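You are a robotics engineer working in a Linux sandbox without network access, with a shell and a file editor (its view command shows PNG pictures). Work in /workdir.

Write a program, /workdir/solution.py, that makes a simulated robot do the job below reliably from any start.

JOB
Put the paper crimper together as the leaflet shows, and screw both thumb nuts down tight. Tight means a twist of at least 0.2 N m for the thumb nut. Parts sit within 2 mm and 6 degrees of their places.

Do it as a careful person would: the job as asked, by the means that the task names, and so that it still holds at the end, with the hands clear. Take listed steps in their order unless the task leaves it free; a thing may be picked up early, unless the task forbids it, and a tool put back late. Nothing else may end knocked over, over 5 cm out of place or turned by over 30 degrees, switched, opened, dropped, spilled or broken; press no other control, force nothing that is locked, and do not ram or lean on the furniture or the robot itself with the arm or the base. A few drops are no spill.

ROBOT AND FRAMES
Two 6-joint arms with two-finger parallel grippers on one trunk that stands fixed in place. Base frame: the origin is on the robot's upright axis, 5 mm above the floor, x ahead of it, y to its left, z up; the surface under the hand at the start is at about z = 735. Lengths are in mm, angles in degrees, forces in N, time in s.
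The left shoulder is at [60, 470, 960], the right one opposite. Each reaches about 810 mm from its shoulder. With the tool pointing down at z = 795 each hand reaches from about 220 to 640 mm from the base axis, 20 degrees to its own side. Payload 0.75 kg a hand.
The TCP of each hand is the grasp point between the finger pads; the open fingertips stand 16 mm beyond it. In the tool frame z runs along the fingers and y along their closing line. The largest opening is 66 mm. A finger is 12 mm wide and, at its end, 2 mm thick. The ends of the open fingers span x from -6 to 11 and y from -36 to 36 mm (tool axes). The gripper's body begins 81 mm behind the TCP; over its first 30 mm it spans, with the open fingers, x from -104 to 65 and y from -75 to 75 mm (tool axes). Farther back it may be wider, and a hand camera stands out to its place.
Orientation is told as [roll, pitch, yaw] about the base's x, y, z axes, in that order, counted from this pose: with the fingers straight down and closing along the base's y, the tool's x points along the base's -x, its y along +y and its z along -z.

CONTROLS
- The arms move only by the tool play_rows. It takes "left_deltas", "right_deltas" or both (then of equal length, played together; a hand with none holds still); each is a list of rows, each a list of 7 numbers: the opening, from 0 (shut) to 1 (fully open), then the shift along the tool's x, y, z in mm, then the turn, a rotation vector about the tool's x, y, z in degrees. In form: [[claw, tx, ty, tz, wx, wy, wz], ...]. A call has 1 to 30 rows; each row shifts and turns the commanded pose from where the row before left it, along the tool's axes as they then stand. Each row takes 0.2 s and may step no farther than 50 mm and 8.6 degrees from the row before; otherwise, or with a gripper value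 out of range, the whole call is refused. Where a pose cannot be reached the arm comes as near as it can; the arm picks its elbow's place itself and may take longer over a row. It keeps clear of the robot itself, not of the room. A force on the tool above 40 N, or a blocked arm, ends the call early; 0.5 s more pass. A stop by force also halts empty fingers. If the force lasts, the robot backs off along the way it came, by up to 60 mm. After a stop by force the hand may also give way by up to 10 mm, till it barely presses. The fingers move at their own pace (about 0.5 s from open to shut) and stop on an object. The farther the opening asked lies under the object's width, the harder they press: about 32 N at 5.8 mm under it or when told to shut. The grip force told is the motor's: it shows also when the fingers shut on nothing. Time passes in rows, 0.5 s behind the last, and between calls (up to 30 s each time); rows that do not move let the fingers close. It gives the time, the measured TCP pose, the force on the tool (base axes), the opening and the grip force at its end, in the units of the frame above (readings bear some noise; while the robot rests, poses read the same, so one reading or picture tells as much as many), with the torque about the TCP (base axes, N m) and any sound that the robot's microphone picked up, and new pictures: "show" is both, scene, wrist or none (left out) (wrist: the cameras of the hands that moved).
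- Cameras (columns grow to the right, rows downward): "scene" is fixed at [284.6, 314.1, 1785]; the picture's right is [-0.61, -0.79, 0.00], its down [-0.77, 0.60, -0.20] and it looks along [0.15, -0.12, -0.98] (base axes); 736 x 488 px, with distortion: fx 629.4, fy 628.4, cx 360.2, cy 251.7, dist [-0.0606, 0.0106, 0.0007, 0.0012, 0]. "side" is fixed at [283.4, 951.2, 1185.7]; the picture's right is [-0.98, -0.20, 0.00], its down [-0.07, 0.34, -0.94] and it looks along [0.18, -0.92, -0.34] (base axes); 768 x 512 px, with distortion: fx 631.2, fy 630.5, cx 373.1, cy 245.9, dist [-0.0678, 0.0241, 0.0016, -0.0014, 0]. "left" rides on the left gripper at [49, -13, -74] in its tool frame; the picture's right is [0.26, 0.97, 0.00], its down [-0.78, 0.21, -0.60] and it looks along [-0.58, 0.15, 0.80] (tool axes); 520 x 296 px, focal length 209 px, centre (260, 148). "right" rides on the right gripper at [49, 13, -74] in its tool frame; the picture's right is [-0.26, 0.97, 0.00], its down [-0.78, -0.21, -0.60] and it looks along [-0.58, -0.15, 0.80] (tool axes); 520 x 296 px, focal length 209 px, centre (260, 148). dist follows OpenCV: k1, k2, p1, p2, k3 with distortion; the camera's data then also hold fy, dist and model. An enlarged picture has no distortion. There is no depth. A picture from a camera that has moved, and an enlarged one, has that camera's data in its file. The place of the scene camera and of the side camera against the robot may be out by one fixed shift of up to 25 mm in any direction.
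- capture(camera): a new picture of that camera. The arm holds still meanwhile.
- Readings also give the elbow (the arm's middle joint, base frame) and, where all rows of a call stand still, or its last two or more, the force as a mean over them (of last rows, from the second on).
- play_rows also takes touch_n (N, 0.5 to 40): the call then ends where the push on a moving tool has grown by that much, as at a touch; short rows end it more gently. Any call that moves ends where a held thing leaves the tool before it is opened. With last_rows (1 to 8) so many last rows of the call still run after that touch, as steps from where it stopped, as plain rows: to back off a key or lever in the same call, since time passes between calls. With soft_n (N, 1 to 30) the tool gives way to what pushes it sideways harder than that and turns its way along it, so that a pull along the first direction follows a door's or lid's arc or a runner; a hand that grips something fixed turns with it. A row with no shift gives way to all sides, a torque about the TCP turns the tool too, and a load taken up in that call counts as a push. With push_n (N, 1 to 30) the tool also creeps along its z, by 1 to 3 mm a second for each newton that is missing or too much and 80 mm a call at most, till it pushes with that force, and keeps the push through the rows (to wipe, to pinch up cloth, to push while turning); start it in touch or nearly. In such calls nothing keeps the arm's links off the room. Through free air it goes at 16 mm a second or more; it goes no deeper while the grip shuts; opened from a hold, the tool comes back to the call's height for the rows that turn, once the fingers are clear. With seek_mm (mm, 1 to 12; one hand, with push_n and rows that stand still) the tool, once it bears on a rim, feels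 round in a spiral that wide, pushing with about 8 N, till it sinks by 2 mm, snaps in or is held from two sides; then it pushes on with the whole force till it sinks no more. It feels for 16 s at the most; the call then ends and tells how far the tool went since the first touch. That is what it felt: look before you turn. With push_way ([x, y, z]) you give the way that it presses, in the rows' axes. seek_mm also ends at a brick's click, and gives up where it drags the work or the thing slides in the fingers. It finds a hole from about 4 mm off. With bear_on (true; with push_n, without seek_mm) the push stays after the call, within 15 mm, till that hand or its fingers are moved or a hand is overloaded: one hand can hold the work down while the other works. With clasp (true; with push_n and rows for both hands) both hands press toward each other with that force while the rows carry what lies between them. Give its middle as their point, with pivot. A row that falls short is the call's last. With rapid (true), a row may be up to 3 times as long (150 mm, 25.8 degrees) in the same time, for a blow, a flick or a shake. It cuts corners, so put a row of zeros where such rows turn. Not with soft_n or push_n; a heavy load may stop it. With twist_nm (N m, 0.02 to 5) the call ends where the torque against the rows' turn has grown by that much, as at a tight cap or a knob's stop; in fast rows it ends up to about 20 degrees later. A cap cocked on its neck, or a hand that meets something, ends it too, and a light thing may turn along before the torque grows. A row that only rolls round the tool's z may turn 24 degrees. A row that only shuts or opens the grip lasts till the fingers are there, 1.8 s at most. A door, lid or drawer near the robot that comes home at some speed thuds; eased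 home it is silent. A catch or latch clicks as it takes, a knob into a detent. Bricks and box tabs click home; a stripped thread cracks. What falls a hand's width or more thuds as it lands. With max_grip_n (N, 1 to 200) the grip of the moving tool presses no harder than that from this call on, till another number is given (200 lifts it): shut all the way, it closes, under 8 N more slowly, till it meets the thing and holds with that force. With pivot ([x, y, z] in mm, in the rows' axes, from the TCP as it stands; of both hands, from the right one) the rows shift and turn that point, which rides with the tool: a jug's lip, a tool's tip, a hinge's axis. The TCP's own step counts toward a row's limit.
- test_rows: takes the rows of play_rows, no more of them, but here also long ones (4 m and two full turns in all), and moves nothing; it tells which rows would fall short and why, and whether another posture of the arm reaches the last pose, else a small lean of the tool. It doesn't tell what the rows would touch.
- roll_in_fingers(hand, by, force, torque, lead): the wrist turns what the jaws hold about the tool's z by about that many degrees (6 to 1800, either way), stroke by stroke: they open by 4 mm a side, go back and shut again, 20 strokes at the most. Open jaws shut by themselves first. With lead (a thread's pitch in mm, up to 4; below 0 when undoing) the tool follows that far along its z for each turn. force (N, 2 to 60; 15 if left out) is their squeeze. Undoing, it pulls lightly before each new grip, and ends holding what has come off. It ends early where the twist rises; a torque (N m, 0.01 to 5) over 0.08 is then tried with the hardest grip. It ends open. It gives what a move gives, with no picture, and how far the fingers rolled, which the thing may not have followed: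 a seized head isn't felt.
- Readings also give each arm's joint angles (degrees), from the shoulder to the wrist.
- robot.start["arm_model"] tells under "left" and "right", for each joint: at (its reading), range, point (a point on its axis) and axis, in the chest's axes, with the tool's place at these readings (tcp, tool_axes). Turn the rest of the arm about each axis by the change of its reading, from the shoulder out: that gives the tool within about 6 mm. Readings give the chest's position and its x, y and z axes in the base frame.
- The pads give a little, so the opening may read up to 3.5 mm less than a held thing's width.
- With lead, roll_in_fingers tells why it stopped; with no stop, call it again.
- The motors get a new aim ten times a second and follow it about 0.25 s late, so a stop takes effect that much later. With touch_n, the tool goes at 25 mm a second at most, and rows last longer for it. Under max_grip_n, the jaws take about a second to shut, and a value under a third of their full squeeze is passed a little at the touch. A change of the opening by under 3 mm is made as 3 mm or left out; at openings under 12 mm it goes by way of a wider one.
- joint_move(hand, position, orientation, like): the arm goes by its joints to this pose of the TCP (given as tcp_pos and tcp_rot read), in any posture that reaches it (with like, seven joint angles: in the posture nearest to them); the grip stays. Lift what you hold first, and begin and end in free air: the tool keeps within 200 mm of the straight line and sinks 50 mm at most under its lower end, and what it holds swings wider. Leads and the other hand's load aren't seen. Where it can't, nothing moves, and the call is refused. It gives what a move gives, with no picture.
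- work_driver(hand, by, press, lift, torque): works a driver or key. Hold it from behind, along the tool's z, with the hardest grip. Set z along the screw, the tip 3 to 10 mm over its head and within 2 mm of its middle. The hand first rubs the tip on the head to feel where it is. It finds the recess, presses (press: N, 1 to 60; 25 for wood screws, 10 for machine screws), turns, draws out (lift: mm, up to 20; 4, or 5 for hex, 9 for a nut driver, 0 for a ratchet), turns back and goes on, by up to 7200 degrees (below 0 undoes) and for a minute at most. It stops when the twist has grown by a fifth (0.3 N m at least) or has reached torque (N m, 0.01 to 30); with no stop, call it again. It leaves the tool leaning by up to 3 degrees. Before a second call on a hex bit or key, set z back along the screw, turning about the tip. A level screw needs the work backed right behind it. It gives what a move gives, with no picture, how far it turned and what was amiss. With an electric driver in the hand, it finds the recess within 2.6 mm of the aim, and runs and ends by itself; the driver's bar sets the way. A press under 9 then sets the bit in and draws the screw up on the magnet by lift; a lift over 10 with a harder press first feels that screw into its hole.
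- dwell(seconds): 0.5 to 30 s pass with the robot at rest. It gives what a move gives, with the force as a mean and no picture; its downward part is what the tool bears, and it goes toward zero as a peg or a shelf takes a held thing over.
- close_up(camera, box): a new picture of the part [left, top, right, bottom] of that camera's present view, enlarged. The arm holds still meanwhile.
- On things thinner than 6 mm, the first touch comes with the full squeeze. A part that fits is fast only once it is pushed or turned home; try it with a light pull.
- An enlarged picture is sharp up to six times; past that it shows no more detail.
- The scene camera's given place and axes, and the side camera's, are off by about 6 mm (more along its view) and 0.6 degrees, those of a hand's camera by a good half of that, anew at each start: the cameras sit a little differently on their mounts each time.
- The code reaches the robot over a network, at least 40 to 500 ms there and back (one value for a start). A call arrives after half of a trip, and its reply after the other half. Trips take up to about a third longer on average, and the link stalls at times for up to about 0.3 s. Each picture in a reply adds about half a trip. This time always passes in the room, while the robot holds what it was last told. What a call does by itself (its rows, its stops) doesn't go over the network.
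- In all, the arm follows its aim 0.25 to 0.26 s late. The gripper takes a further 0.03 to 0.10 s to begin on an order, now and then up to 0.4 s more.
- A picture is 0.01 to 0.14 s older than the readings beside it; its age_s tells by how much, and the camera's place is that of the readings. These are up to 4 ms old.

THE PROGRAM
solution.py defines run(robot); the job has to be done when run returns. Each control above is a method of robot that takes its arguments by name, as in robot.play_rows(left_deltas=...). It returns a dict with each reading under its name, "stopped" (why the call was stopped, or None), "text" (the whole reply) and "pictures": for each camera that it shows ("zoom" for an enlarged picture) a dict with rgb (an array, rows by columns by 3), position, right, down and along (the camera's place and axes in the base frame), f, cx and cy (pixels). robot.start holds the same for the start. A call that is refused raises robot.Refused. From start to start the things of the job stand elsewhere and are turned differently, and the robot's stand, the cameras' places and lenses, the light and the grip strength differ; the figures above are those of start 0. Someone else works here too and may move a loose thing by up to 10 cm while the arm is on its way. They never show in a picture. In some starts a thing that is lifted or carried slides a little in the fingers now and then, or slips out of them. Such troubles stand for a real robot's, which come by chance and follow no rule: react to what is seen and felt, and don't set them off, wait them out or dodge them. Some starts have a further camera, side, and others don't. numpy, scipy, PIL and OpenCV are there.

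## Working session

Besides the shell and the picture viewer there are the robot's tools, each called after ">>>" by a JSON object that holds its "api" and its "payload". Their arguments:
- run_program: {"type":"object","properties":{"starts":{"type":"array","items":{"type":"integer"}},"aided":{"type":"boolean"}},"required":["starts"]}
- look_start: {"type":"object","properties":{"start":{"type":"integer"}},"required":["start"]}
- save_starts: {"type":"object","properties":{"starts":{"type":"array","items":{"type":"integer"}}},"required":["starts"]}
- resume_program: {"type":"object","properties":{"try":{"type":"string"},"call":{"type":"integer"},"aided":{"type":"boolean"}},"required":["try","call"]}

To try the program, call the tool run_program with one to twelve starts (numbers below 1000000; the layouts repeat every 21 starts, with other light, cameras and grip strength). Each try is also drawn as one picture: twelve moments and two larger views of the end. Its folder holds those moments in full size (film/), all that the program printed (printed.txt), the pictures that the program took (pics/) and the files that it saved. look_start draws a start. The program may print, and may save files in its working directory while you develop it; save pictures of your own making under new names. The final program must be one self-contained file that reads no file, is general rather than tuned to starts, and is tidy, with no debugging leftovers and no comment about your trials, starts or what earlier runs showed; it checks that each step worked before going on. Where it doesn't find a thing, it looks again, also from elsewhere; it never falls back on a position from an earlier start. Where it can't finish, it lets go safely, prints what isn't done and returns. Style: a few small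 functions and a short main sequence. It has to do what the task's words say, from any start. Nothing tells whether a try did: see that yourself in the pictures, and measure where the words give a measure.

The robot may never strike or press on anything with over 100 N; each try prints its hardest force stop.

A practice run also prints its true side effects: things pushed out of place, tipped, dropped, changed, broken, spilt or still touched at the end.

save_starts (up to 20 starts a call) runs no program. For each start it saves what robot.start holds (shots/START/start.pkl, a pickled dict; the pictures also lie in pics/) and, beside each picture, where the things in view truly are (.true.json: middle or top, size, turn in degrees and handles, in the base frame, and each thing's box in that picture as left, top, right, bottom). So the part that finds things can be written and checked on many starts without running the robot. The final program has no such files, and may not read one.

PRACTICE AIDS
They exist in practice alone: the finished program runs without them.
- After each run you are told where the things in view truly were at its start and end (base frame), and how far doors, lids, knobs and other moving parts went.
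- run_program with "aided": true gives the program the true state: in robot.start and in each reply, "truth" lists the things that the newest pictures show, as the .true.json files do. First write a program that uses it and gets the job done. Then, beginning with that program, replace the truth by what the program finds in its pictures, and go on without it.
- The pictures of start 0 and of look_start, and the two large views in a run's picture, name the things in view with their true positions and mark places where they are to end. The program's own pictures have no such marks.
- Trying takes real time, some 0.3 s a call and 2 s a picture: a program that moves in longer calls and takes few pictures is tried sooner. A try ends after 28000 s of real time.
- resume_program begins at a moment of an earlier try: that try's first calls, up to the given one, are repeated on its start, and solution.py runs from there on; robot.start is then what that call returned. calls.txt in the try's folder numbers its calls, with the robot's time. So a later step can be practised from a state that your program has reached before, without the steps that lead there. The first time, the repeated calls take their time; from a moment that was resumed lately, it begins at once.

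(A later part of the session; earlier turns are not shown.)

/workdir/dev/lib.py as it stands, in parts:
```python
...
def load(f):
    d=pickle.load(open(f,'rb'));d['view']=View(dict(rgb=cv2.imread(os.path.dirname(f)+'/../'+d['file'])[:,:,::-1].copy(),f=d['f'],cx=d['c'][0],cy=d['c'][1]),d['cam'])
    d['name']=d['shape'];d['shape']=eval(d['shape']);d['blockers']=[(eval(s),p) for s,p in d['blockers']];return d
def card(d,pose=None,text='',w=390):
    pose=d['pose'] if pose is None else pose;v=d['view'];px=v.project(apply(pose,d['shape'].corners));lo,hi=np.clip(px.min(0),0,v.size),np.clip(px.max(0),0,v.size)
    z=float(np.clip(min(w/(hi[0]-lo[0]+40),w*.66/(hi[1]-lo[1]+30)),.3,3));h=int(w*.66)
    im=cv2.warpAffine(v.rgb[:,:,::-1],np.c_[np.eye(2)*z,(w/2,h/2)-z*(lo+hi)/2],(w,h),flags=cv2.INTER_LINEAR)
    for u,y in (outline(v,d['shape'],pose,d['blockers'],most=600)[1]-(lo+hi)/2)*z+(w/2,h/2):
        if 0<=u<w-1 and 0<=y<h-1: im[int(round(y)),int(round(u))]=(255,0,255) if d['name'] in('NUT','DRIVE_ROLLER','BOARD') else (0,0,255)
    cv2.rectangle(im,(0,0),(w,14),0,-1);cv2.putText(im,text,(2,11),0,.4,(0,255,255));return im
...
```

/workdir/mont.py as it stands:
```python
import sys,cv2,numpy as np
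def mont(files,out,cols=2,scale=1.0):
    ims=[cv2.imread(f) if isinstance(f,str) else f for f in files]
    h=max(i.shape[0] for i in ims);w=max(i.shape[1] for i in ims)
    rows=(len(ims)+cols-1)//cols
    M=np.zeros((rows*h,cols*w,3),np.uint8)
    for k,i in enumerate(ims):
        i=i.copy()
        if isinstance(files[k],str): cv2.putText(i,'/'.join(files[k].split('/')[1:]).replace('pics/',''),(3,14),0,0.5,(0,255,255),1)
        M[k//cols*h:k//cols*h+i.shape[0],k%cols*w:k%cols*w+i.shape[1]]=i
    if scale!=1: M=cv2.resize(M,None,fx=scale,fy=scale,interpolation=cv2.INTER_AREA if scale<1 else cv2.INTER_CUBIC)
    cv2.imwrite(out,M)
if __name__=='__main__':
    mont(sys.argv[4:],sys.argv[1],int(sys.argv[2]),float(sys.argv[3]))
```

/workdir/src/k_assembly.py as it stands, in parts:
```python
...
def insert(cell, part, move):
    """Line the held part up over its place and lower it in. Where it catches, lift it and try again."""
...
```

```bash
cd /workdir && cat src/a_geometry.py src/b_shapes.py src/c_models.py src/d_vision.py; cat dev/hooks.py dev/hooks2.py dev/lib.py dev/fails.py dev/ed.py
```

```text
"""Assemble the paper crimper: two rollers, two bearing blocks, the top plate and two thumb nuts.

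Every part is located by fitting the edges of its model to enlarged pictures. The hand camera sees
the held part and its place together, so the arm's own errors drop out of the alignment.
Poses are 4 x 4 matrices in mm; angles are in degrees.
"""
from contextlib import suppress
from dataclasses import dataclass, replace
from itertools import chain, islice, product

import cv2
import numpy as np
from numpy.linalg import inv, norm
from scipy.optimize import least_squares
from scipy.spatial import ConvexHull
from scipy.spatial.transform import Rotation


# ---------------------------------------------------------------- poses

LEVEL, DOWN = np.eye(4), np.diag([-1.0, 1.0, -1.0, 1.0])
UP = np.array([0.0, 0.0, 1.0])


def shift(x=0.0, y=0.0, z=0.0):
    pose = np.eye(4)
    pose[:3, 3] = x, y, z
    return pose


def turn(x=0.0, y=0.0, z=0.0):
    pose = np.eye(4)
    pose[:3, :3] = cv2.Rodrigues(np.radians([x, y, z]))[0]
    return pose


def from_step(step):
    return shift(*step[:3]) @ turn(*step[3:])


def to_step(pose):
    return np.r_[pose[:3, 3], Rotation.from_matrix(pose[:3, :3]).as_rotvec(degrees=True)]


def apply(pose, points):
    return np.asarray(points, float) @ pose[:3, :3].T + pose[:3, 3]


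def unit(vectors):
    return vectors / np.maximum(norm(vectors, axis=-1, keepdims=True), 1e-9)


def angle(a, b):
    return np.degrees(np.arccos(np.clip(unit(a) @ unit(b), -1, 1)))


def heading(vector):
    return np.degrees(np.arctan2(vector[1], vector[0]))


def swing(a, b):
    """The shortest turn that takes direction a to direction b."""
    return turn(*unit(np.cross(a, b) + 1e-9) * angle(a, b))


def placed(pose, position):
    return shift(*position - pose[:3, 3]) @ pose


def levelled(pose):
    return shift(*pose[:3, 3]) @ turn(z=heading(pose[:, 0]))


def between(start, end, share):
    return start @ from_step(share * to_step(inv(start) @ end))


class Trouble(Exception):
    """A step did not work."""
# ---------------------------------------------------------------- shapes

def box(xs, ys, zs):
    return np.array(list(product(xs, ys, zs)), float)


def ring(radius, z, x=0.0, y=0.0, sides=32):
    around = np.arange(sides) * 2 * np.pi / sides
    return np.c_[x + radius * np.cos(around), y + radius * np.sin(around), np.full(sides, z)]


def lathe(profile, x=0.0, y=0.0):
    """A round body about z, from (radius, z) pairs."""
    return np.vstack([ring(radius, z, x, y) for radius, z in profile])


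def spindle(profile):
    """A round body about x, from (radius, x) pairs."""
    return lathe(profile)[:, [2, 0, 1]]


class Shape:
    """A union of convex bodies, with sample points on its edges (up to a top) and on the rims of its holes."""

    def __init__(self, bodies, spacing, rims=(), top=np.inf, rough=0.12, shiny=False):
        self.rough, self.shiny = rough, shiny
        self.likely, self.certain = (0.35, 0.37) if shiny else (0.45, 0.57)     # scores of a fit
        hulls = [ConvexHull(body) for body in bodies]
        self.bodies = [hull.points[hull.vertices] for hull in hulls]
        self.planes = [np.unique(hull.equations.round(5), axis=0) for hull in hulls]
        self.corners = np.vstack(self.bodies)
        edges = [edge for hull in hulls for edge in self.hull_edges(hull)]
        edges += [(a, b, face, face) for rim, face in rims for a, b in zip(rim, np.roll(rim, 1, 0))]
        samples, carry = [], spacing / 2
        for a, b, one, other in edges:
            length = norm(b - a)
            samples += [(a + (b - a) * s / length, (b - a) / length, one, other)
                        for s in np.arange(carry, length, spacing)]
            carry = (carry - length) % spacing
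        points, tangents, one, other = np.array(samples, float).transpose(1, 0, 2)
        bend = (one * other).sum(1)
        beside = [self.depth(points + 0.2 * unit(a - b) + 0.02 * b) > 0 for a, b in ((one, other), (other, one))]
        flush = [self.depth(points + 0.2 * a - 0.02 * b) > 0 for a, b in ((one, other), (other, one))]
        covered = self.depth(points + 0.1 * (one + other)) > 0
        real = ~(beside[0] & beside[1]) & (covered | ~(flush[0] | flush[1])) & (points[:, 2] < top)
        self.points, self.tangents = points[real], tangents[real]
        self.faces = np.stack([one, other])[:, real]
        self.sharp = ((bend < 0.8) | (bend > 0.99999))[real]
        probes = np.vstack([self.corners, points])
        self.probes = probes[np.unique((probes / (6 * spacing)).round(), axis=0, return_index=True)[1]]
        self.bounds = self.corners.min(0), self.corners.max(0)

    @staticmethod
    def hull_edges(hull):
        for face, (corners, neighbours) in enumerate(zip(hull.simplices, hull.neighbors)):
            for k, other in enumerate(neighbours):
                normals = hull.equations[[face, other], :3]
                if face < other and normals[0] @ normals[1] < 0.9999:
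                    yield *hull.points[np.delete(corners, k)], *normals

    def depth(self, points):
        """How deep points lie inside; outside, about minus their distance."""
        return np.max([-(points @ p[:, :3].T + p[:, 3]).max(-1) for p in self.planes], axis=0)

    def hides(self, points, eye):
        """Whether the shape stands between each of the points and the eye."""
        hidden = np.zeros(len(points), bool)
        for planes in self.planes:
            near, far = points @ planes[:, :3].T + planes[:, 3], planes[:, :3] @ eye + planes[:, 3]
            cut = near / (near - far + 1e-12)
            enter = np.where(near > far, cut, 0).max(1, initial=0)
            hidden |= enter < np.where(near < far, cut, 1).min(1, initial=1)
        return hidden

    def edges_seen(self, eye):
        """Points and tangents of the edges that show from the eye."""
        front = ((eye - self.points) * self.faces).sum(-1) > 0
        index = np.flatnonzero((front[0] != front[1]) | (front[0] & self.sharp))
        outward = (self.faces[:, index] * np.where(front[:, index], 1, -0.5)[..., None]).sum(0)
        index = index[~self.hides(self.points[index] + 0.1 * outward, eye)]
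        return self.points[index], self.tangents[index]


def gap(these, those, far=15.0):
    """About the least distance between two lists of (shape, pose), or far."""
    least = far
    for pair in product(these, those):
        for (shape, pose), (other, other_pose) in (pair, pair[::-1]):
            probes = apply(inv(pose) @ other_pose, other.probes)
            near = ((probes > shape.bounds[0] - least) & (probes < shape.bounds[1] + least)).all(1)
            if near.any():
                least = min(least, -shape.depth(probes[near]).max())
    return least


def lowest(shape, pose):
    return apply(pose, shape.corners)[:, 2].min()


def standing(shape, pose, level):
    return shift(z=level - lowest(shape, pose)) @ pose
# ---------------------------------------------------------------- the parts and the gripper

POST_TOP = 98.0
STUDS = [(40.0, 19.0), (-40.0, -19.0)]
THREAD = 6.0
TIP = np.array([3.15, 0.0, 16.0])
FULL_OPENING = 66.0


def frame_shape():
    bodies = [np.vstack([lathe([(12, 0.7), (12, 16.6), (10.8, 17.9)], x, y)
                         for x, y in product((-67.8, 67.8), (-42.8, 42.8))])]
    for x, y in STUDS:
        xs = (x - 6, x + 6)
        bodies += [np.vstack([box(xs, (5.33 * s, 28 * s), (17.9, 94)), box(xs, (7.3 * s, 28 * s), [POST_TOP])])
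                   for s in (-1, 1)]
        bodies += [box(xs, (-5.33, 5.33), (17.9, 42)),
                   lathe([(3, POST_TOP), (3, 116.8), (1.8, 118)], x, y),
                   lathe([(2.85, POST_TOP), (2.85, 102.8), (2, 104)], x, -y)]
    return Shape(bodies, 1.0)


def roller_shape(knob):
    bodies = [spindle([(13.9, -29.3), (14.8, -28.4), (14.8, 28.4), (13.9, 29.3)])]
    for s in (-1, 1):
        bodies += [spindle([(6.4, 29.3 * s), (6.4, 32.3 * s), (5.35, 33.3 * s)]),
                   spindle([(5, 33.3 * s), (5, 54 if knob and s > 0 else 50 * s)])]
    return Shape(bodies + knob * [spindle([(19.3, 54), (20.8, 55.5), (20.8, 69.5), (19.3, 71)])], 1.0,
                 rough=0.5, shiny=True)


def block_shape():
    web = np.vstack([box((-6.4, 6.4), (-5, 5), (-6.7, 8)), box((-6.4, 6.4), (-4, 4), [-8])])
    flanges = [np.vstack([box((6.4 * s, 9.83 * s), (-11, 11), (-2.5, 8)), box((7.55 * s, 9.83 * s), (-11, 11), [-4.9])])
               for s in (-1, 1)]
    return Shape([web] + flanges, 0.5)


def plate_shape(z=0.0, under=()):
    rims = [(ring(3.35, z + 4 * s, x, y), UP * s) for x, y, s in product((-40, 40), (-19, 19), (-1, 1))]
    return Shape([box((-55, 55), (-27, 27), (z - 4, z + 4)), *under], 0.8, rims)


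def nut_shape():
    bodies = [lathe([(12.03, 8), (13.1, 7), (13.1, -1), (12.03, -2)]), lathe([(7, -2), (7, -8)])]
    return Shape(bodies, 0.5, [(ring(3.25, 8), UP), (ring(3.25, -8), -UP)], rough=0.25)


def board_shape(cradle_top):
    bodies = [box((-135, 135), (-110, 110), (0, 8)), box((-104, -24), (-89, -59), (4, 20))]
    bodies += [lathe([(3, 4), (3, 16)], x, -72) for x in (50, 100)]
    for x, y in product((-110, -30), (59, -6)):
        bodies += [box((x - 4, x + 4), (y + low, y + high), (4, top))
                   for low, high, top in ((-15, -9, cradle_top), (-9, 9, 27), (9, 15, cradle_top))]
    return Shape(bodies, 1.0, top=8.1)


def finger_shape(side):
    waist = box((-16.8, 15.6), (4.2, 22.1), [-25])
    wedge = np.vstack([box((-1.8, 8.1), (0, 2.07), [16]), waist])
    knuckle = np.vstack([waist, box((-25, 25), (6, 28), [-40]), box((-25, 29), (7, 28), [-50]),
                         box((-20, 22), (9, 28), [-65])])
    return Shape([wedge * (1, side, 1), knuckle * (1, side, 1)], 0.5)


FRAME, BLOCK, PLATE, NUT = frame_shape(), block_shape(), plate_shape(), nut_shape()
DRIVE_ROLLER, UPPER_ROLLER = roller_shape(knob=True), roller_shape(knob=False)
CLOSED_FRAME = plate_shape(POST_TOP + 4, FRAME.bodies)
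BOARD, BOARD_AS_SUPPORT = board_shape(cradle_top=39), board_shape(cradle_top=27)
LEAFLET = Shape([np.vstack([box((-210, 210), (0, 193), [0]), box((-210, 210), [193], [265])])], 3.0)
PEDESTAL = Shape([box((-100, 195), (-700, 700), (600, 840))], 8.0)
FINGERS = {side: finger_shape(side) for side in (-1, 1)}
HAND_BODY = Shape([box((-32, 32), (-77, 77), (-115, -62)), box((-36, 36), (-46, 46), (-235, -115)),
                   box((-112, -32), (-30, 30), (-140, -75)), box((32, 70), (-30, 30), (-100, -64))], 1.5)


def fingers(tool, opening):
    return [(shape, tool @ shift(y=side * opening / 2)) for side, shape in FINGERS.items()]
# ---------------------------------------------------------------- pictures and edge fitting

class View:
    """A picture without distortion and the pose of its camera."""

    def __init__(self, picture, pose):
        self.rgb, self.pose, self.f = picture["rgb"], pose, picture["f"]
        self.centre = np.array([picture["cx"], picture["cy"]]) - 0.5
        self.size = np.array(self.rgb.shape[1::-1])
        self.slopes = {}

    def project(self, points):
        local = apply(inv(self.pose), points)
        return self.centre + self.f * local[..., :2] / np.maximum(local[..., 2:], 1.0)

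    def ray(self, pixel):
        return self.pose[:3, :3] @ np.r_[(pixel - self.centre) / self.f, 1.0]

    def on_level(self, pixel, z):
        ray = self.ray(pixel)
        return self.pose[:3, 3] + ray * (z - self.pose[2, 3]) / ray[2]

    def contains(self, pixels, margin=3):
        return ((pixels > margin) & (pixels < self.size - 1 - margin)).all(-1)

    def contrast(self, pixels, normals, blur, shiny):
        """The relative change of colour across the normals at rows of pixels; on shiny things, mostly of hue."""
        if (blur, shiny) not in self.slopes:
            smooth = cv2.GaussianBlur(self.rgb.astype(np.float32), (0, 0), blur)
            if shiny:
                grey = smooth.mean(2, keepdims=True) + 12
                smooth = 30 * ((smooth + 12) / grey) ** 2 * grey ** 0.3
            level = cv2.GaussianBlur(smooth, (0, 0), 4 * blur + 4) + 25
            self.slopes[blur, shiny] = [cv2.Sobel(smooth, -1, *order) * (0.3 * (blur + 0.5)) / level
                                        for order in ((1, 0), (0, 1))]
        gx, gy = (cv2.remap(g, pixels.astype(np.float32), None, cv2.INTER_LINEAR) for g in self.slopes[blur, shiny])
        nx, ny = normals.T[:, :, None, None].astype(np.float32)
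        return np.maximum(norm(gx * nx + gy * ny, axis=-1) - norm(gx * ny - gy * nx, axis=-1), 0)


def outline(view, shape, pose, blockers=(), most=500):
    """The shape's visible edge points, with their pixels and their normals in the picture."""
    eye = view.pose[:3, 3]
    points, tangents = shape.edges_seen(apply(inv(pose), eye))
    world = apply(pose, points)
    pixels = view.project(world)
    keep = view.contains(pixels)
    for other, other_pose in blockers:
        keep[keep] = ~other.hides(apply(inv(other_pose), world[keep]), apply(inv(other_pose), eye))
    index = np.flatnonzero(keep)
    index = index[np.linspace(0, len(index) - 1, min(most, len(index))).astype(int)]
    along = unit(view.project(apply(pose, points[index] + 0.1 * tangents[index])) - pixels[index])
    return points[index], pixels[index], along[:, ::-1] * (1, -1)


def nearest_edges(view, pixels, normals, reach, shiny):
    """For each pixel, the offset along its normal to the likeliest edge, and that edge's weight."""
    blur = 0.8 if reach < 8 else 1.6
    offsets = np.linspace(-reach - 1, reach + 1, 2 * int((reach + 1) / (0.6 * blur)) + 1)
    profile = view.contrast(pixels[:, None] + offsets[:, None] * normals[:, None], normals, blur, shiny)
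    before, peak, after = profile[:, :-2], profile[:, 1:-1], profile[:, 2:]
    weight = peak ** 2 / (peak ** 2 + 0.05 ** 2) * ((peak >= before) & (peak > after))
    top = np.arange(len(pixels)), (weight * peak ** 0.3 * np.exp(-(offsets[1:-1] / reach) ** 2)).argmax(1)
    beside = (after - before)[top] / (2 * (2 * peak - before - after)[top] + 1e-9)
    return offsets[1:-1][top[1]] + np.clip(beside, -0.5, 0.5) * (offsets[1] - offsets[0]), weight[top]


def edge_terms(view, shape, pose, blockers, reach):
    """Linear equations for a small step of the pose that brings its edges onto those of the picture."""
    points, pixels, normals = outline(view, shape, pose, blockers)
    if len(points) < 8:
        return np.zeros((0, 6)), np.zeros(0), np.zeros(0)
    relative = inv(view.pose) @ pose
    local = apply(relative, points)
    pull = np.c_[normals, -(normals * local[:, :2]).sum(1) / local[:, 2]] * view.f / local[:, 2:]
    pull = pull @ relative[:3, :3]
    return np.c_[pull, np.radians(np.cross(points, pull))], *nearest_edges(view, pixels, normals, reach, shape.shiny)


def fit(view, shape, guess, blockers=(), reaches=(12, 8, 5, 3, 2, 2), slack=(10, 10), plane=LEVEL):
    """Refine a pose that may be off by slack (mm, degrees). Gives it with the share of its edges found.

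    Reflections would lead the fit of a shiny shape astray, so that one only moves in the given plane.
    """
    pose, score = guess, 0.0
    freedom = np.repeat(slack, 3) * ((1, 1, 0.001, 0.001, 0.001, 1) if shape.shiny else 1)
    scaled = np.kron(np.eye(2), (inv(plane) @ guess)[:3, :3]) / freedom[:, None]
    prior = scaled.T @ scaled
    grain = max(1.0, shape.rough * view.f / norm((guess - view.pose)[:3, 3]))
    for reach in np.add(reaches, 2 * grain - 2):
        slope, offset, weight = edge_terms(view, shape, pose, blockers, reach)
        if len(offset) < 20:
            return guess, 0.0
        step, drift = np.zeros(6), to_step(inv(guess) @ pose)
        for spread in reach * np.array([0.8, 0.5, 0.35, 0.25, 0.25]):
            trust = weight / (1 + ((offset - slope @ step) / spread) ** 2) ** 2 / (2 * reach) ** 2
            step = np.linalg.solve(slope.T * trust @ slope + prior, slope.T * trust @ offset - prior @ drift)
        pose = pose @ from_step(step)
        score = np.mean(weight * np.exp(-((offset - slope @ step) / grain) ** 2 / 2))
    return pose, score


def slide(view, shape, pose, span, blockers=(), plane=LEVEL):
    """Shift a pose in a plane, by span mm at most, to where its edges match best."""
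    points, pixels, normals = outline(view, shape, pose, blockers, most=120)
    if len(points) < 8:
        return pose, 0.0
    axes = plane[:3, :2].T
    rates = np.stack([view.project(apply(pose, points) + axis) - pixels for axis in axes], axis=1)
    scale = norm(rates, axis=2).mean(0).max()
    line = np.linspace(-span, span, 2 * int(min(span * scale / 2.5, 20)) + 3)
    moves = np.array(list(product(line, line)))
    contrast = view.contrast(pixels[:, None] + moves @ rates, normals, 1.6 if span * scale < 60 else 3.0, shape.shiny)
    likeness = (contrast / (contrast + 0.08)).mean(0)
    return shift(*moves[likeness.argmax()] @ axes) @ pose, likeness.max()


def best(scored, count=1):
    return sorted(scored, key=lambda item: -item[1])[:count]


def match(view, shape, guesses, span, blockers=(), slack=(10, 10), plane=LEVEL):
    """The best fit from several rough poses."""
    rough = best((slide(view, shape, guess, span, blockers, plane) for guess in guesses), 3 + len(guesses) // 12)
    return best(fit(view, shape, pose, blockers, (16, 12, 8, 5, 3, 2, 2), slack, plane) for pose, _ in rough)[0]


class Camera:
    """A fixed camera, or one that rides on an arm."""

    def __init__(self, robot, name, arm=None):
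        self.robot, self.name, self.arm, self.plain = robot, name, arm, robot.start["pictures"][name]
        pose = shift(*self.plain["position"])
        axes = np.c_[self.plain["right"], self.plain["down"], self.plain["along"]]
        pose[:3, :3] = Rotation.from_matrix(axes).as_matrix()
        self.mount = inv(arm.tool) @ pose if arm else pose

    @property
    def pose(self):
        return self.arm.tool @ self.mount if self.arm else self.mount

    def look(self, points, margin=0.0):
        """An enlarged picture of the points, with margin mm around them."""
        whole = View(self.plain, self.pose)
        around = box((-margin, margin), (-margin, margin), [0]) @ whole.pose[:3, :3].T
        pixels = whole.project(np.reshape(points, (-1, 1, 3)) + around)
        low, high = (np.clip(edge(pixels, axis=(0, 1)), 0, whole.size) for edge in (np.min, np.max))
        size = whole.size * max(*(high - low) / whole.size, 1 / 6)
        corner = np.clip((low + high - size) / 2, 0, whole.size - size)
        reply = self.robot.close_up(camera=self.name, box=np.r_[corner, corner + size].round().astype(int).tolist())
        return View(reply["pictures"]["zoom"], whole.pose)
# dev-only instrumentation, appended to the built program
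import os,pickle,time as _time,sys
np.set_printoptions(precision=1,suppress=True,linewidth=170)
os.makedirs('dbg',exist_ok=True);_N=[0];_CALLS=[0];_TRUTH={};_LOG=open('log.txt','w')
def say(*a): print(f'[{_CALLS[0]}]',*a,file=_LOG,flush=True)
_NAMES={id(v):k for k,v in list(globals().items()) if isinstance(v,Shape)};_NAMES.update({id(v):f'FINGERS[{k}]' for k,v in FINGERS.items()})
def _dump(view,shape,guesses,span,blockers,slack,pose,score):
    _N[0]+=1;name=f'dbg/{_N[0]:03d}_{_NAMES.get(id(shape),"x")}'
    if not hasattr(view,'file'): view.file=name+'.jpg';cv2.imwrite(view.file,view.rgb[:,:,::-1],[1,95])
    pickle.dump(dict(file=view.file,f=view.f,c=view.centre+.5,cam=view.pose,shape=_NAMES.get(id(shape)),guesses=guesses,span=span,slack=slack,blockers=[(_NAMES.get(id(s)),p) for s,p in blockers],pose=pose,score=score,call=_CALLS[0],by=sys._getframe(3).f_code.co_name+"<"+sys._getframe(4).f_code.co_name+"<"+getattr(sys._getframe(4).f_back,"f_code").co_name),open(name+'.pkl','wb'))
_match=match
def match(view,shape,guesses,span,blockers=(),slack=(10,10),plane=LEVEL):
    r=_match(view,shape,guesses,span,blockers,slack,plane);_dump(view,shape,guesses,span,blockers,(slack,plane),*r);return r
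class _Spy:
    def __init__(s,r): s._r=r;s.start=r.start;s.Refused=r.Refused;s._t(r.start)
    def _t(s,rep):
        if rep.get('truth'): _TRUTH['now']=rep['truth']
        if 'left_tcp_pos' in rep: _TRUTH['reply']=rep
    def __getattr__(s,n):
        def f(**k):
            rep=getattr(s._r,n)(**k);_CALLS[0]+=1;s._t(rep)
            if rep.get('stopped') or n=='roll_in_fingers' or 'sound' in rep['text'] or 'out of reach' in rep['text']: say(n,'STOP',rep.get('stopped'),'|',' / '.join(l for l in rep['text'].split('\n') if not l.startswith(('left_','right_','chest','time')))[:500])
            return rep
        return f
def desc(p): return f'{p[:3,3]} yaw {heading(p[:,0]):.1f} tilt {angle(p[:3,2],UP):.1f}'
def versus(thing,pose=None):
    pose=thing.pose if pose is None else pose
    if pose is None: return f'{thing.kind.name}: MISSING'
    c=apply(pose,np.mean(thing.kind.shape.bounds,axis=0));T=[t for t in _TRUTH.get('now',[]) if t['name'].endswith(thing.kind.name)]
    if not T: return f'{thing.kind.name}: {desc(pose)}'
    t=min(T,key=lambda t:norm(c-t['centre']));return f"{thing.kind.name}: {desc(pose)} err {c-t['centre']} true yaw {t['yaw']} tilt {t['tilt']}"
_search=search
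def search(cell,camera):
    t=_time.process_time();miss=[x for x in cell.things if x.pose is None];_search(cell,camera);say('search',camera.name,f'{_time.process_time()-t:.1f}s')
    for x in miss: say('  ',versus(x))
_cal=calibrate_arms
def calibrate_arms(cell,k):
    m=cell.scene.mount;_cal(cell,k);say('cal L',cell.left.errors,'R',cell.right.errors,'table',round(cell.table,1),'scene',to_step(inv(m)@cell.scene.mount))
exec(open('/workdir/dev/hooks2.py').read())
_run=run
def run(robot):
    try: _run(_Spy(robot))
    except BaseException:
        import traceback;say(traceback.format_exc()[-900:]);print('CRASH',repr(sys.exc_info()[1]))
    finally: say('cpu',round(_time.process_time(),1))
_CELL=[]
_sight=sight
def sight(cell,arm,thing,guesses,span):
    _CELL[:]=[cell]
    try: p=_sight(cell,arm,thing,guesses,span)
    except Trouble: say('  sight FAILED',thing.kind.name,'dbg',_N[0],f'{_LAST[0]:.2f}');raise
    by=sys._getframe(1).f_code.co_name;extra=''
    if thing is cell.frame and arm.load: extra=f'HELD in frame {to_step(inv(p)@arm.tool@arm.hold)} F {np.array(_TRUTH["reply"][arm.name+"_contact_force"])}'
    elif thing is arm.load and norm((p-cell.frame.pose)[:2,3])<70: extra=f'HELD in frame {desc(inv(cell.frame.pose)@p)}'
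    elif thing is not cell.frame and norm((p-cell.frame.pose)[:2,3])<60 and arm.load is None: extra=f'in frame {desc(inv(cell.frame.pose)@p)}'
    say(f'  {by} {thing.kind.name.split()[-1]} d{_N[0]} {_LAST[0]:.2f} moved {to_step(inv(guesses[0])@p)}',extra);return p
_LAST=[0];_match2=match
def match(*a,**k):
    r=_match2(*a,**k);_LAST[0]=r[1];return r
def _wrap(name,note=lambda *a:''):
    f=globals()[name]
    def g(*a,**k):
        say(name.upper(),note(*a),'t',_TRUTH['reply']['time']);return f(*a,**k)
    globals()[name]=g
_wrap('pick',lambda c,p,m:f'{versus(p)} | {m.arm.name} lean {angle(-(p.pose@inv(m.grip.hold))[:3,2],UP):.0f} w {m.grip.width:.0f} cost {m.cost:.0f} final {m.final}')
_wrap('insert',lambda c,p,m:f'open {m.arm.opening} slip {to_step(inv(m.grip.hold)@m.arm.hold)}');_wrap('set_down',lambda c,p,m:desc(m.target))
_wrap('slide_to',lambda c,t,m:f'{t.kind.name} {(m-t.pose)[:2,3]}');_wrap('recover')
_KINDS={k:v for k,v in globals().items() if isinstance(v,Kind)}
def checkpoint(cell):
    idx=lambda t:None if t is None else cell.things.index(t)
    pickle.dump(dict(table=cell.table,scene=cell.scene.mount,plain={c.name:c.plain for c in (cell.scene,cell.left.camera,cell.right.camera)},start={k:cell.robot.start[k] for k in('arm_model','chest position')},things=[([k for k,v in _KINDS.items() if v is t.kind][0],t.pose,t.seat) for t in cell.things],homes={idx(t):p for t,p in cell.homes.items()},
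      arms=[(a.errors,a.trim,a.claw,a.command,a.camera.mount,idx(a.load),a.hold) for a in cell.arms],reply={k:v for k,v in _TRUTH['reply'].items() if k!='pictures'}),open(f'state_{_CALLS[0]}.pkl','wb'))
def restore(robot,f):
    s=pickle.load(open(f,'rb'));robot.start={**s['reply'],**robot.start,**s['start'],'pictures':s['plain']};_TRUTH['reply']=robot.start;c=Cell(robot);c.table=s['table'];c.scene.mount=s['scene'];_CALLS[0]=int(f.split('_')[-1][:-4])
    c.things=[Thing(_KINDS[k],p,q) for k,p,q in s['things']];c.leaflet,c.frame,c.board=c.things[:3];c.homes={c.things[k]:p for k,p in s['homes'].items()}
    for a,v in zip(c.arms,s['arms']): a.errors,a.trim,a.claw,a.command,a.camera.mount,k,a.hold=v;a.load=None if k is None else c.things[k]
    return c
_persist=persist
def persist(c,step,*d):
    checkpoint(c);say('STEP',step.__name__,getattr(d[0],'name','') if d else '','t',_TRUTH['reply']['time']);return _persist(c,step,*d)
_TW=[];_swivel=swivel;_stroke=stroke
def swivel(arm,s,a,b):
    _swivel(arm,s,a,b)
    if b>a: _TW.append(int(round(100*arm.twist)));_TRUTH['grip']=_TRUTH['reply']['left_grasp_force']
def stroke(arm,step,*a):
    _TW.clear()
    try: return _stroke(arm,step,*a)
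    finally: say('STROKE',step,*_TW,'grip',_TRUTH.get('grip'))
_print=print
def print(*a,**k):
    if 'file' in k: return _print(*a,**k)
    say('PRINT',*a);'Trouble' in str(a) or _print(' '.join(map(str,a))[:40])
import sys,pickle,glob,json,time
sys.path.insert(0,'/workdir')
for _f in sorted(glob.glob('/workdir/src/*.py')): exec(compile(open(_f).read(),_f,'exec'))
from mont import mont
np.set_printoptions(precision=2,suppress=True,linewidth=160)
def draw(view,items,blockers=(),zoom=1,text=''):
    im=cv2.resize(view.rgb[:,:,::-1],None,fx=zoom,fy=zoom,interpolation=cv2.INTER_CUBIC).copy()
    for k,(shape,pose) in enumerate(items):
        _,px,_=outline(view,shape,pose,blockers,most=900)
        for u,v in (px+.5)*zoom-.5: im[int(round(v)),int(round(u))]=[(0,0,255),(255,0,255),(0,255,255),(255,255,0)][k%4]
    cv2.putText(im,text,(3,14),0,.5,(0,255,255))
    return im
def camera_pose(p):
    pose=shift(*p['position']);pose[:3,:3]=Rotation.from_matrix(np.c_[p['right'],p['down'],p['along']]).as_matrix();return pose
import os
def load(f):
    d=pickle.load(open(f,'rb'));d['view']=View(dict(rgb=cv2.imread(os.path.dirname(f)+'/../'+d['file'])[:,:,::-1].copy(),f=d['f'],cx=d['c'][0],cy=d['c'][1]),d['cam'])
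    d['name']=d['shape'];d['shape']=eval(d['shape']);d['blockers']=[(eval(s),p) for s,p in d['blockers']];return d
def card(d,pose=None,text='',w=390):
    pose=d['pose'] if pose is None else pose;v=d['view'];px=v.project(apply(pose,d['shape'].corners));lo,hi=np.clip(px.min(0),0,v.size),np.clip(px.max(0),0,v.size)
    z=float(np.clip(min(w/(hi[0]-lo[0]+40),w*.66/(hi[1]-lo[1]+30)),.3,3));h=int(w*.66)
    im=cv2.warpAffine(v.rgb[:,:,::-1],np.c_[np.eye(2)*z,(w/2,h/2)-z*(lo+hi)/2],(w,h),flags=cv2.INTER_LINEAR)
    for u,y in (outline(v,d['shape'],pose,d['blockers'],most=600)[1]-(lo+hi)/2)*z+(w/2,h/2):
        if 0<=u<w-1 and 0<=y<h-1: im[int(round(y)),int(round(u))]=(255,0,255) if d['name'] in('NUT','DRIVE_ROLLER','BOARD') else (0,0,255)
    cv2.rectangle(im,(0,0),(w,14),0,-1);cv2.putText(im,text,(2,11),0,.4,(0,255,255));return im
def state(f):
    s=pickle.load(open('/workdir/runs/'+f+'.pkl','rb'))
    class R: start={**s['reply'],**s['start'],'pictures':s['plain']}
    c=Cell(R);c.table=s['table'];c.scene.mount=s['scene']
    c.things=[Thing(globals()[k],p,q) for k,p,q in s['things']];c.leaflet,c.frame,c.board=c.things[:3];c.homes={c.things[k]:p for k,p in s['homes'].items()}
    for a,v in zip(c.arms,s['arms']): a.errors,a.trim,a.claw,a.command,a.camera.mount,k,a.hold=v;a.load=None if k is None else c.things[k]
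    return c
import sys;sys.path.insert(0,'/workdir/dev')
from lib import *
import re
ims=[]
def add(D,n):
    f=glob.glob(f'{D}/dbg/{n:03d}_*.pkl')[0];d=load(f);ims.append(card(d,text=f"s{D.split('start')[1]} {n} {d['score']:.2f} {d['by'][12:]}",w=300))
for D in sorted(glob.glob('/workdir/runs/'+sys.argv[1])):
    for n in re.findall(r'FAILED.*dbg (\d+)',open(D+'/log.txt').read())[:4]: add(D,int(n))
for a in sys.argv[2:]:
    r,n=a.split(':');add('/workdir/runs/'+r,int(n))
mont(ims,'/workdir/v/a.png',5)
import re
def sub(f,a,b):
    p='/workdir/'+f;s=open(p).read();assert s.count(a)==1,(f,s.count(a),a[:60]);open(p,'w').write(s.replace(a,b))
def put(f,code):
    """replace the def/class blocks of the same names (top level or methods)"""
    p='/workdir/'+f;s=open(p).read();code=code.strip('\n');ind=re.match(' *',code).group()
    for blk in re.split(r'\n+(?=%s(?:def|class) )'%ind,code):
        name=re.match(r' *(def|class) (\w+)',blk).group(2)
        m=re.search(r'^%s(def|class) %s\b.*\n(?:(?:%s .*)?\n)*'%(ind,name,ind),s+'\n',re.M)
        if m: old=m.group().rstrip('\n');s=s.replace(old,blk.rstrip('\n'));last=blk.rstrip('\n')
        else: s=s.replace(last,last+('\n\n' if ind else '\n\n\n')+blk.rstrip('\n')) if 'last' in dir() else s.rstrip('\n')+('\n\n' if ind else '\n\n\n')+blk.rstrip('\n')+'\n';last=blk.rstrip('\n')
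    open(p,'w').write(s)
def drop(f,name,ind=''):
    p='/workdir/'+f;s=open(p).read();m=re.search(r'^%s(def|class) %s\b.*\n(?:(?:%s .*)?\n)*'%(ind,name,ind),s,re.M);open(p,'w').write(s.replace(m.group(),''))
```

```bash
cd /workdir && grep -n "" runs/026_start9/log.txt | awk -F'[][]' '$2>=262 && $2<=345' | cut -c1-200 | head -50
```

```text
75:[265]   check_seat block d117 0.83 moved [ 0.2 -0.6 -0.7 -0.5  0.2  1. ] in frame [40.2 -0.6 89.3] yaw 1.0 tilt 0.5
76:[265] STEP fit_part bearing block t 434.9
77:[269]   examine block d119 0.88 moved [-0.2  0.9 -1.8 -1.   3.7  0.1] 
78:[269] PICK bearing block: [ 433.8 -107.6  740. ] yaw -144.4 tilt 44.1 err [-1.2 -0.6 -2. ] true yaw 36.0 tilt 44 | right lean 10 w 31 cost 14 final False t 441.7
79:[274]   take_hold block d120 0.86 moved [ 1.1 -2.   0.9  0.4 -0.1  0.9] 
80:[277]   take_hold block d121 0.84 moved [ 0.6 -0.1  0.2  0.2  0.1  0.1] 
81:[282] SET_DOWN [320.  -10.  741.7] yaw -124.3 tilt 35.8 t 481.3
82:[286]   sight FAILED bearing block dbg 123 0.28
83:[295]   sight FAILED bearing block dbg 125 0.33
84:[295] PRINT Trouble: the bearing block is not where it was expected
85:[295] RECOVER  t 507.8
86:[312] search scene 6.2s
87:[312]    leaflet: [689.8 278.3 731.6] yaw -84.3 tilt 0.2
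88:[312]    frame: [533.8 259.8 730.3] yaw -93.9 tilt 0.0 err [-0.2 -0.2 -1.3] true yaw -94.0 tilt 0
89:[312]    parts board: [536.2  13.  731. ] yaw -83.0 tilt 0.0
90:[312]    top plate: [456.6  68.5 755. ] yaw -83.0 tilt 0.0 err [-2.4 -0.5 -1. ] true yaw -82.0 tilt 0
91:[312]    thumb nut: [ 543.7 -169.1  739. ] yaw 0.2 tilt 0.0 err [-4.3 -2.1 -1. ] true yaw 178.0 tilt 0
92:[312]    thumb nut: [381.9 104.7 739. ] yaw -0.3 tilt 0.0 err [-2.1 -0.3 -1. ] true yaw -142.0 tilt 0
93:[312]    bearing block: MISSING
94:[315]   examine frame d141 0.80 moved [ 2.  -0.7  1.   0.  -0.1  0.4] 
95:[316]   sight FAILED bearing block dbg 142 0.32
96:[326] search right 3.4s
97:[326]    bearing block: MISSING
98:[335] search right 4.0s
99:[335]    bearing block: MISSING
100:[344] search right 3.9s
101:[344]    bearing block: MISSING
```

```bash
cd /workdir && cut -c1-190 runs/026_start18/log.txt | sed -n 12,75p
```

```text
[32]    bearing block: [ 523.3 -164.   759. ] yaw 60.2 tilt 0.0 err [  8.3 -29.   -5. ] true yaw -119.0 tilt 0
[40] search right 2.1s
[40]    frame: MISSING
[40]    thumb nut: MISSING
[40]    thumb nut: MISSING
[45] search right 1.8s
[45]    frame: MISSING
[45]    thumb nut: MISSING
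[45]    thumb nut: [ 407.8 -132.9  743. ] yaw -0.0 tilt 0.0 err [  6.8  11.1 -13. ] true yaw -67.0 tilt 0
[59] search right 3.4s
[59]    frame: MISSING
[59]    thumb nut: [ 402.3 -136.2  759. ] yaw -0.1 tilt 0.0 err [1.3 7.8 3. ] true yaw -67.0 tilt 0
[63] search right 0.4s
[63]    frame: MISSING
[71] search left 0.7s
[71]    frame: MISSING
[75] search left 0.4s
[75]    frame: [528.5 233.2 734.3] yaw -69.0 tilt 0.0 err [-17.5  -1.8 -13.4] true yaw -77.0 tilt 0
[121] cal L [-1.8  0.9 -0.7  5.  -0.   5.6  0.   0.2] R [-0.3  0.8  0.   0.1  1.  -1.1  0.  -0.1] table 746.4 scene [-1.1 31.5 23.6  0.6 -0.3  7.5]
[147] search scene 12.4s
[147]    leaflet: [691.3 151.  743.7] yaw -98.8 tilt 0.2
[147]    frame: [574.2 218.5 745.7] yaw -84.7 tilt 0.0 err [ 28.2 -16.5  -1.9] true yaw -77.0 tilt 0
[147]    parts board: [545.9 -39.9 746.4] yaw -86.0 tilt 0.0
[147]    drive roller: [600.7  32.  777.9] yaw -86.4 tilt 0.0 err [  1.3 -21.5  -2.1] true yaw 98.0 tilt 90
[147]    upper roller: [535.2  28.3 777.9] yaw -85.2 tilt 0.0 err [  0.2 -11.7  -2.1] true yaw -73.0 tilt 90
[147]    top plate: [467.7  19.5 770.4] yaw -86.1 tilt 0.0 err [-1.3 -2.5 -1.6] true yaw -79.0 tilt 0
[147]    thumb nut: [ 579.8 -244.7  754.4] yaw 0.0 tilt 0.0 err [-34.2 -17.7  -1.6] true yaw -160.0 tilt 0
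[147]    thumb nut: [ 379.9 -132.6  754.4] yaw 0.1 tilt 0.0 err [-21.1  11.4  -1.6] true yaw -67.0 tilt 0
[147]    bearing block: [ 404.1 -282.1  754.4] yaw 73.9 tilt 0.0 err [-40.9   9.9  -1.6] true yaw 81.0 tilt 0
[147]    bearing block: [ 491.5 -138.5  767.3] yaw 53.1 tilt 0.0 err [-23.5  -3.5   3.3] true yaw -119.0 tilt 0
[147] STEP fit_part drive roller t 133.9
[147] SLIDE_TO frame [-45.   77.9] t 133.9
[150]   examine frame d87 0.75 moved [-20.2 -26.1  -1.3   0.1  -0.    7.2] 
[153]   take_hold frame d88 0.83 moved [ 0.6  0.4  0.3 -0.1 -0.2  0.2] 
[156]   take_hold frame d89 0.83 moved [ 0.1 -0.7 -0.   0.  -0.1 -0.2] 
[188] search scene 11.9s
[188]    leaflet: [686.5 139.1 743.2] yaw -92.6 tilt 0.4
[188]    frame: [536.5 284.4 745.7] yaw -87.7 tilt 0.0 err [ 36.5 -10.6  -1.9] true yaw -80.0 tilt 0
[188]    parts board: [545.9 -39.9 746.4] yaw -86.0 tilt 0.0
[188]    drive roller: [600.7  32.1 777.9] yaw -86.5 tilt 0.0 err [  1.3 -21.4  -2.1] true yaw 98.0 tilt 90
[188]    upper roller: [535.3  27.7 777.8] yaw -86.2 tilt 0.0 err [  0.3 -12.3  -2.2] true yaw -73.0 tilt 90
[188]    top plate: [467.7  19.5 770.4] yaw -86.1 tilt 0.0 err [-1.3 -2.5 -1.6] true yaw -79.0 tilt 0
[188]    thumb nut: [ 379.9 -132.6  754.4] yaw 0.2 tilt 0.0 err [-21.1  11.4  -1.6] true yaw -67.0 tilt 0
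[188]    thumb nut: [ 579.8 -244.7  754.4] yaw 0.1 tilt 0.0 err [-34.2 -17.7  -1.6] true yaw -160.0 tilt 0
[188]    bearing block: [ 404.1 -282.1  754.4] yaw 73.9 tilt 0.0 err [-40.9   9.9  -1.6] true yaw 81.0 tilt 0
[188]    bearing block: [ 491.6 -138.7  766.8] yaw 53.1 tilt 0.0 err [-23.4  -3.7   2.8] true yaw -119.0 tilt 0
[188] SLIDE_TO parts board [-7.8 29. ] t 182.6
[191]   examine board d114 0.48 moved [-15.8  11.8   1.3  -2.4   0.9   4.8] 
[202] PRINT Trouble: the fingers missed the parts board
[202] RECOVER  t 223.4
[231] search scene 12.5s
[231]    leaflet: [691.6 150.7 742.2] yaw -98.8 tilt 0.2
[231]    frame: [536.5 284.4 745.7] yaw -87.7 tilt 0.0 err [ 36.5 -10.6  -1.9] true yaw -80.0 tilt 0
[231]    parts board: [546.7 -50.6 746.4] yaw -84.9 tilt 0.0
[231]    drive roller: [599.6  22.5 777.9] yaw -85.6 tilt 0.0 err [ -0.6 -20.9  -2.1] true yaw 12.0 tilt 90
[231]    upper roller: [534.8  16.7 777.8] yaw -84.7 tilt 0.0 err [ -1.2 -12.3  -2.2] true yaw 13.0 tilt 90
[231]    top plate: [472.4   8.  770.4] yaw -87.0 tilt 0.0 err [-2.6 -3.  -1.6] true yaw -80.0 tilt 0
[231]    thumb nut: [ 379.9 -132.6  754.4] yaw 0.1 tilt 0.0 err [-21.1  11.4  -1.6] true yaw -67.0 tilt 0
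[231]    thumb nut: [ 579.8 -244.7  754.4] yaw 0.1 tilt 0.0 err [-34.2 -17.7  -1.6] true yaw -160.0 tilt 0
[231]    bearing block: [ 404.1 -282.1  754.4] yaw 73.9 tilt 0.0 err [-40.9   9.9  -1.6] true yaw 81.0 tilt 0
[231]    bearing block: [ 496.3 -151.   766.9] yaw 54.8 tilt 0.0 err [-24.7  -4.    2.9] true yaw -117.0 tilt 0
[231] SLIDE_TO parts board [-21.2  21.2] t 233.9
[234]   examine board d139 0.48 moved [-17.   19.9  -0.7  -3.4  -0.1   3.5] 
[243] PRINT Trouble: the fingers missed the parts board
```

```bash
cd /workdir && cut -c1-190 runs/026_start18/log.txt | sed -n 1,11p; cd dev; cat > /tmp/a.py <<'E'
import sys;sys.path.insert(0,'/workdir/dev')
from lib import *
ims=[]
for f in sorted(glob.glob('/workdir/runs/026_start18/dbg/*.pkl'))[:20]:
    d=load(f);ims.append(card(d,text=f"{f.split('/')[-1][:-4]} {d['score']:.2f}",w=300))
mont(ims,'/workdir/v/a.png',5)
ims=[]
for f in sorted(glob.glob('/workdir/runs/026_start9/dbg/*.pkl'))[120:160]:
    d=load(f)
    if d['name']=='BLOCK': ims.append(card(d,text=f"{f.split('/')[-1][:-4]} {d['score']:.2f}",w=300))
mont(ims[:20],'/workdir/v/b.png',5)
E
python /tmp/a.py
```

```text
[0] STEP get_ready  t 0.0
[32] search scene 11.6s
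[32]    leaflet: [705.3 143.9 734.5] yaw -87.1 tilt 0.4
[32]    frame: MISSING
[32]    parts board: [571.8 -52.7 735. ] yaw -79.9 tilt 0.0
[32]    drive roller: [614.6  26.2 766.9] yaw -81.1 tilt 0.0 err [ 16.2 -27.2 -13.1] true yaw 98.0 tilt 90
[32]    upper roller: [546.5  14.9 766.4] yaw -79.4 tilt 0.0 err [ 11.5 -25.1 -13.6] true yaw -73.0 tilt 90
[32]    top plate: [478.3  -4.5 759. ] yaw -79.9 tilt 0.0 err [  9.3 -26.5 -13. ] true yaw -79.0 tilt 0
[32]    thumb nut: MISSING
[32]    thumb nut: MISSING
[32]    bearing block: [ 452.2 -329.2  743. ] yaw 80.5 tilt 0.0 err [  7.2 -37.2 -13. ] true yaw 81.0 tilt 0
```

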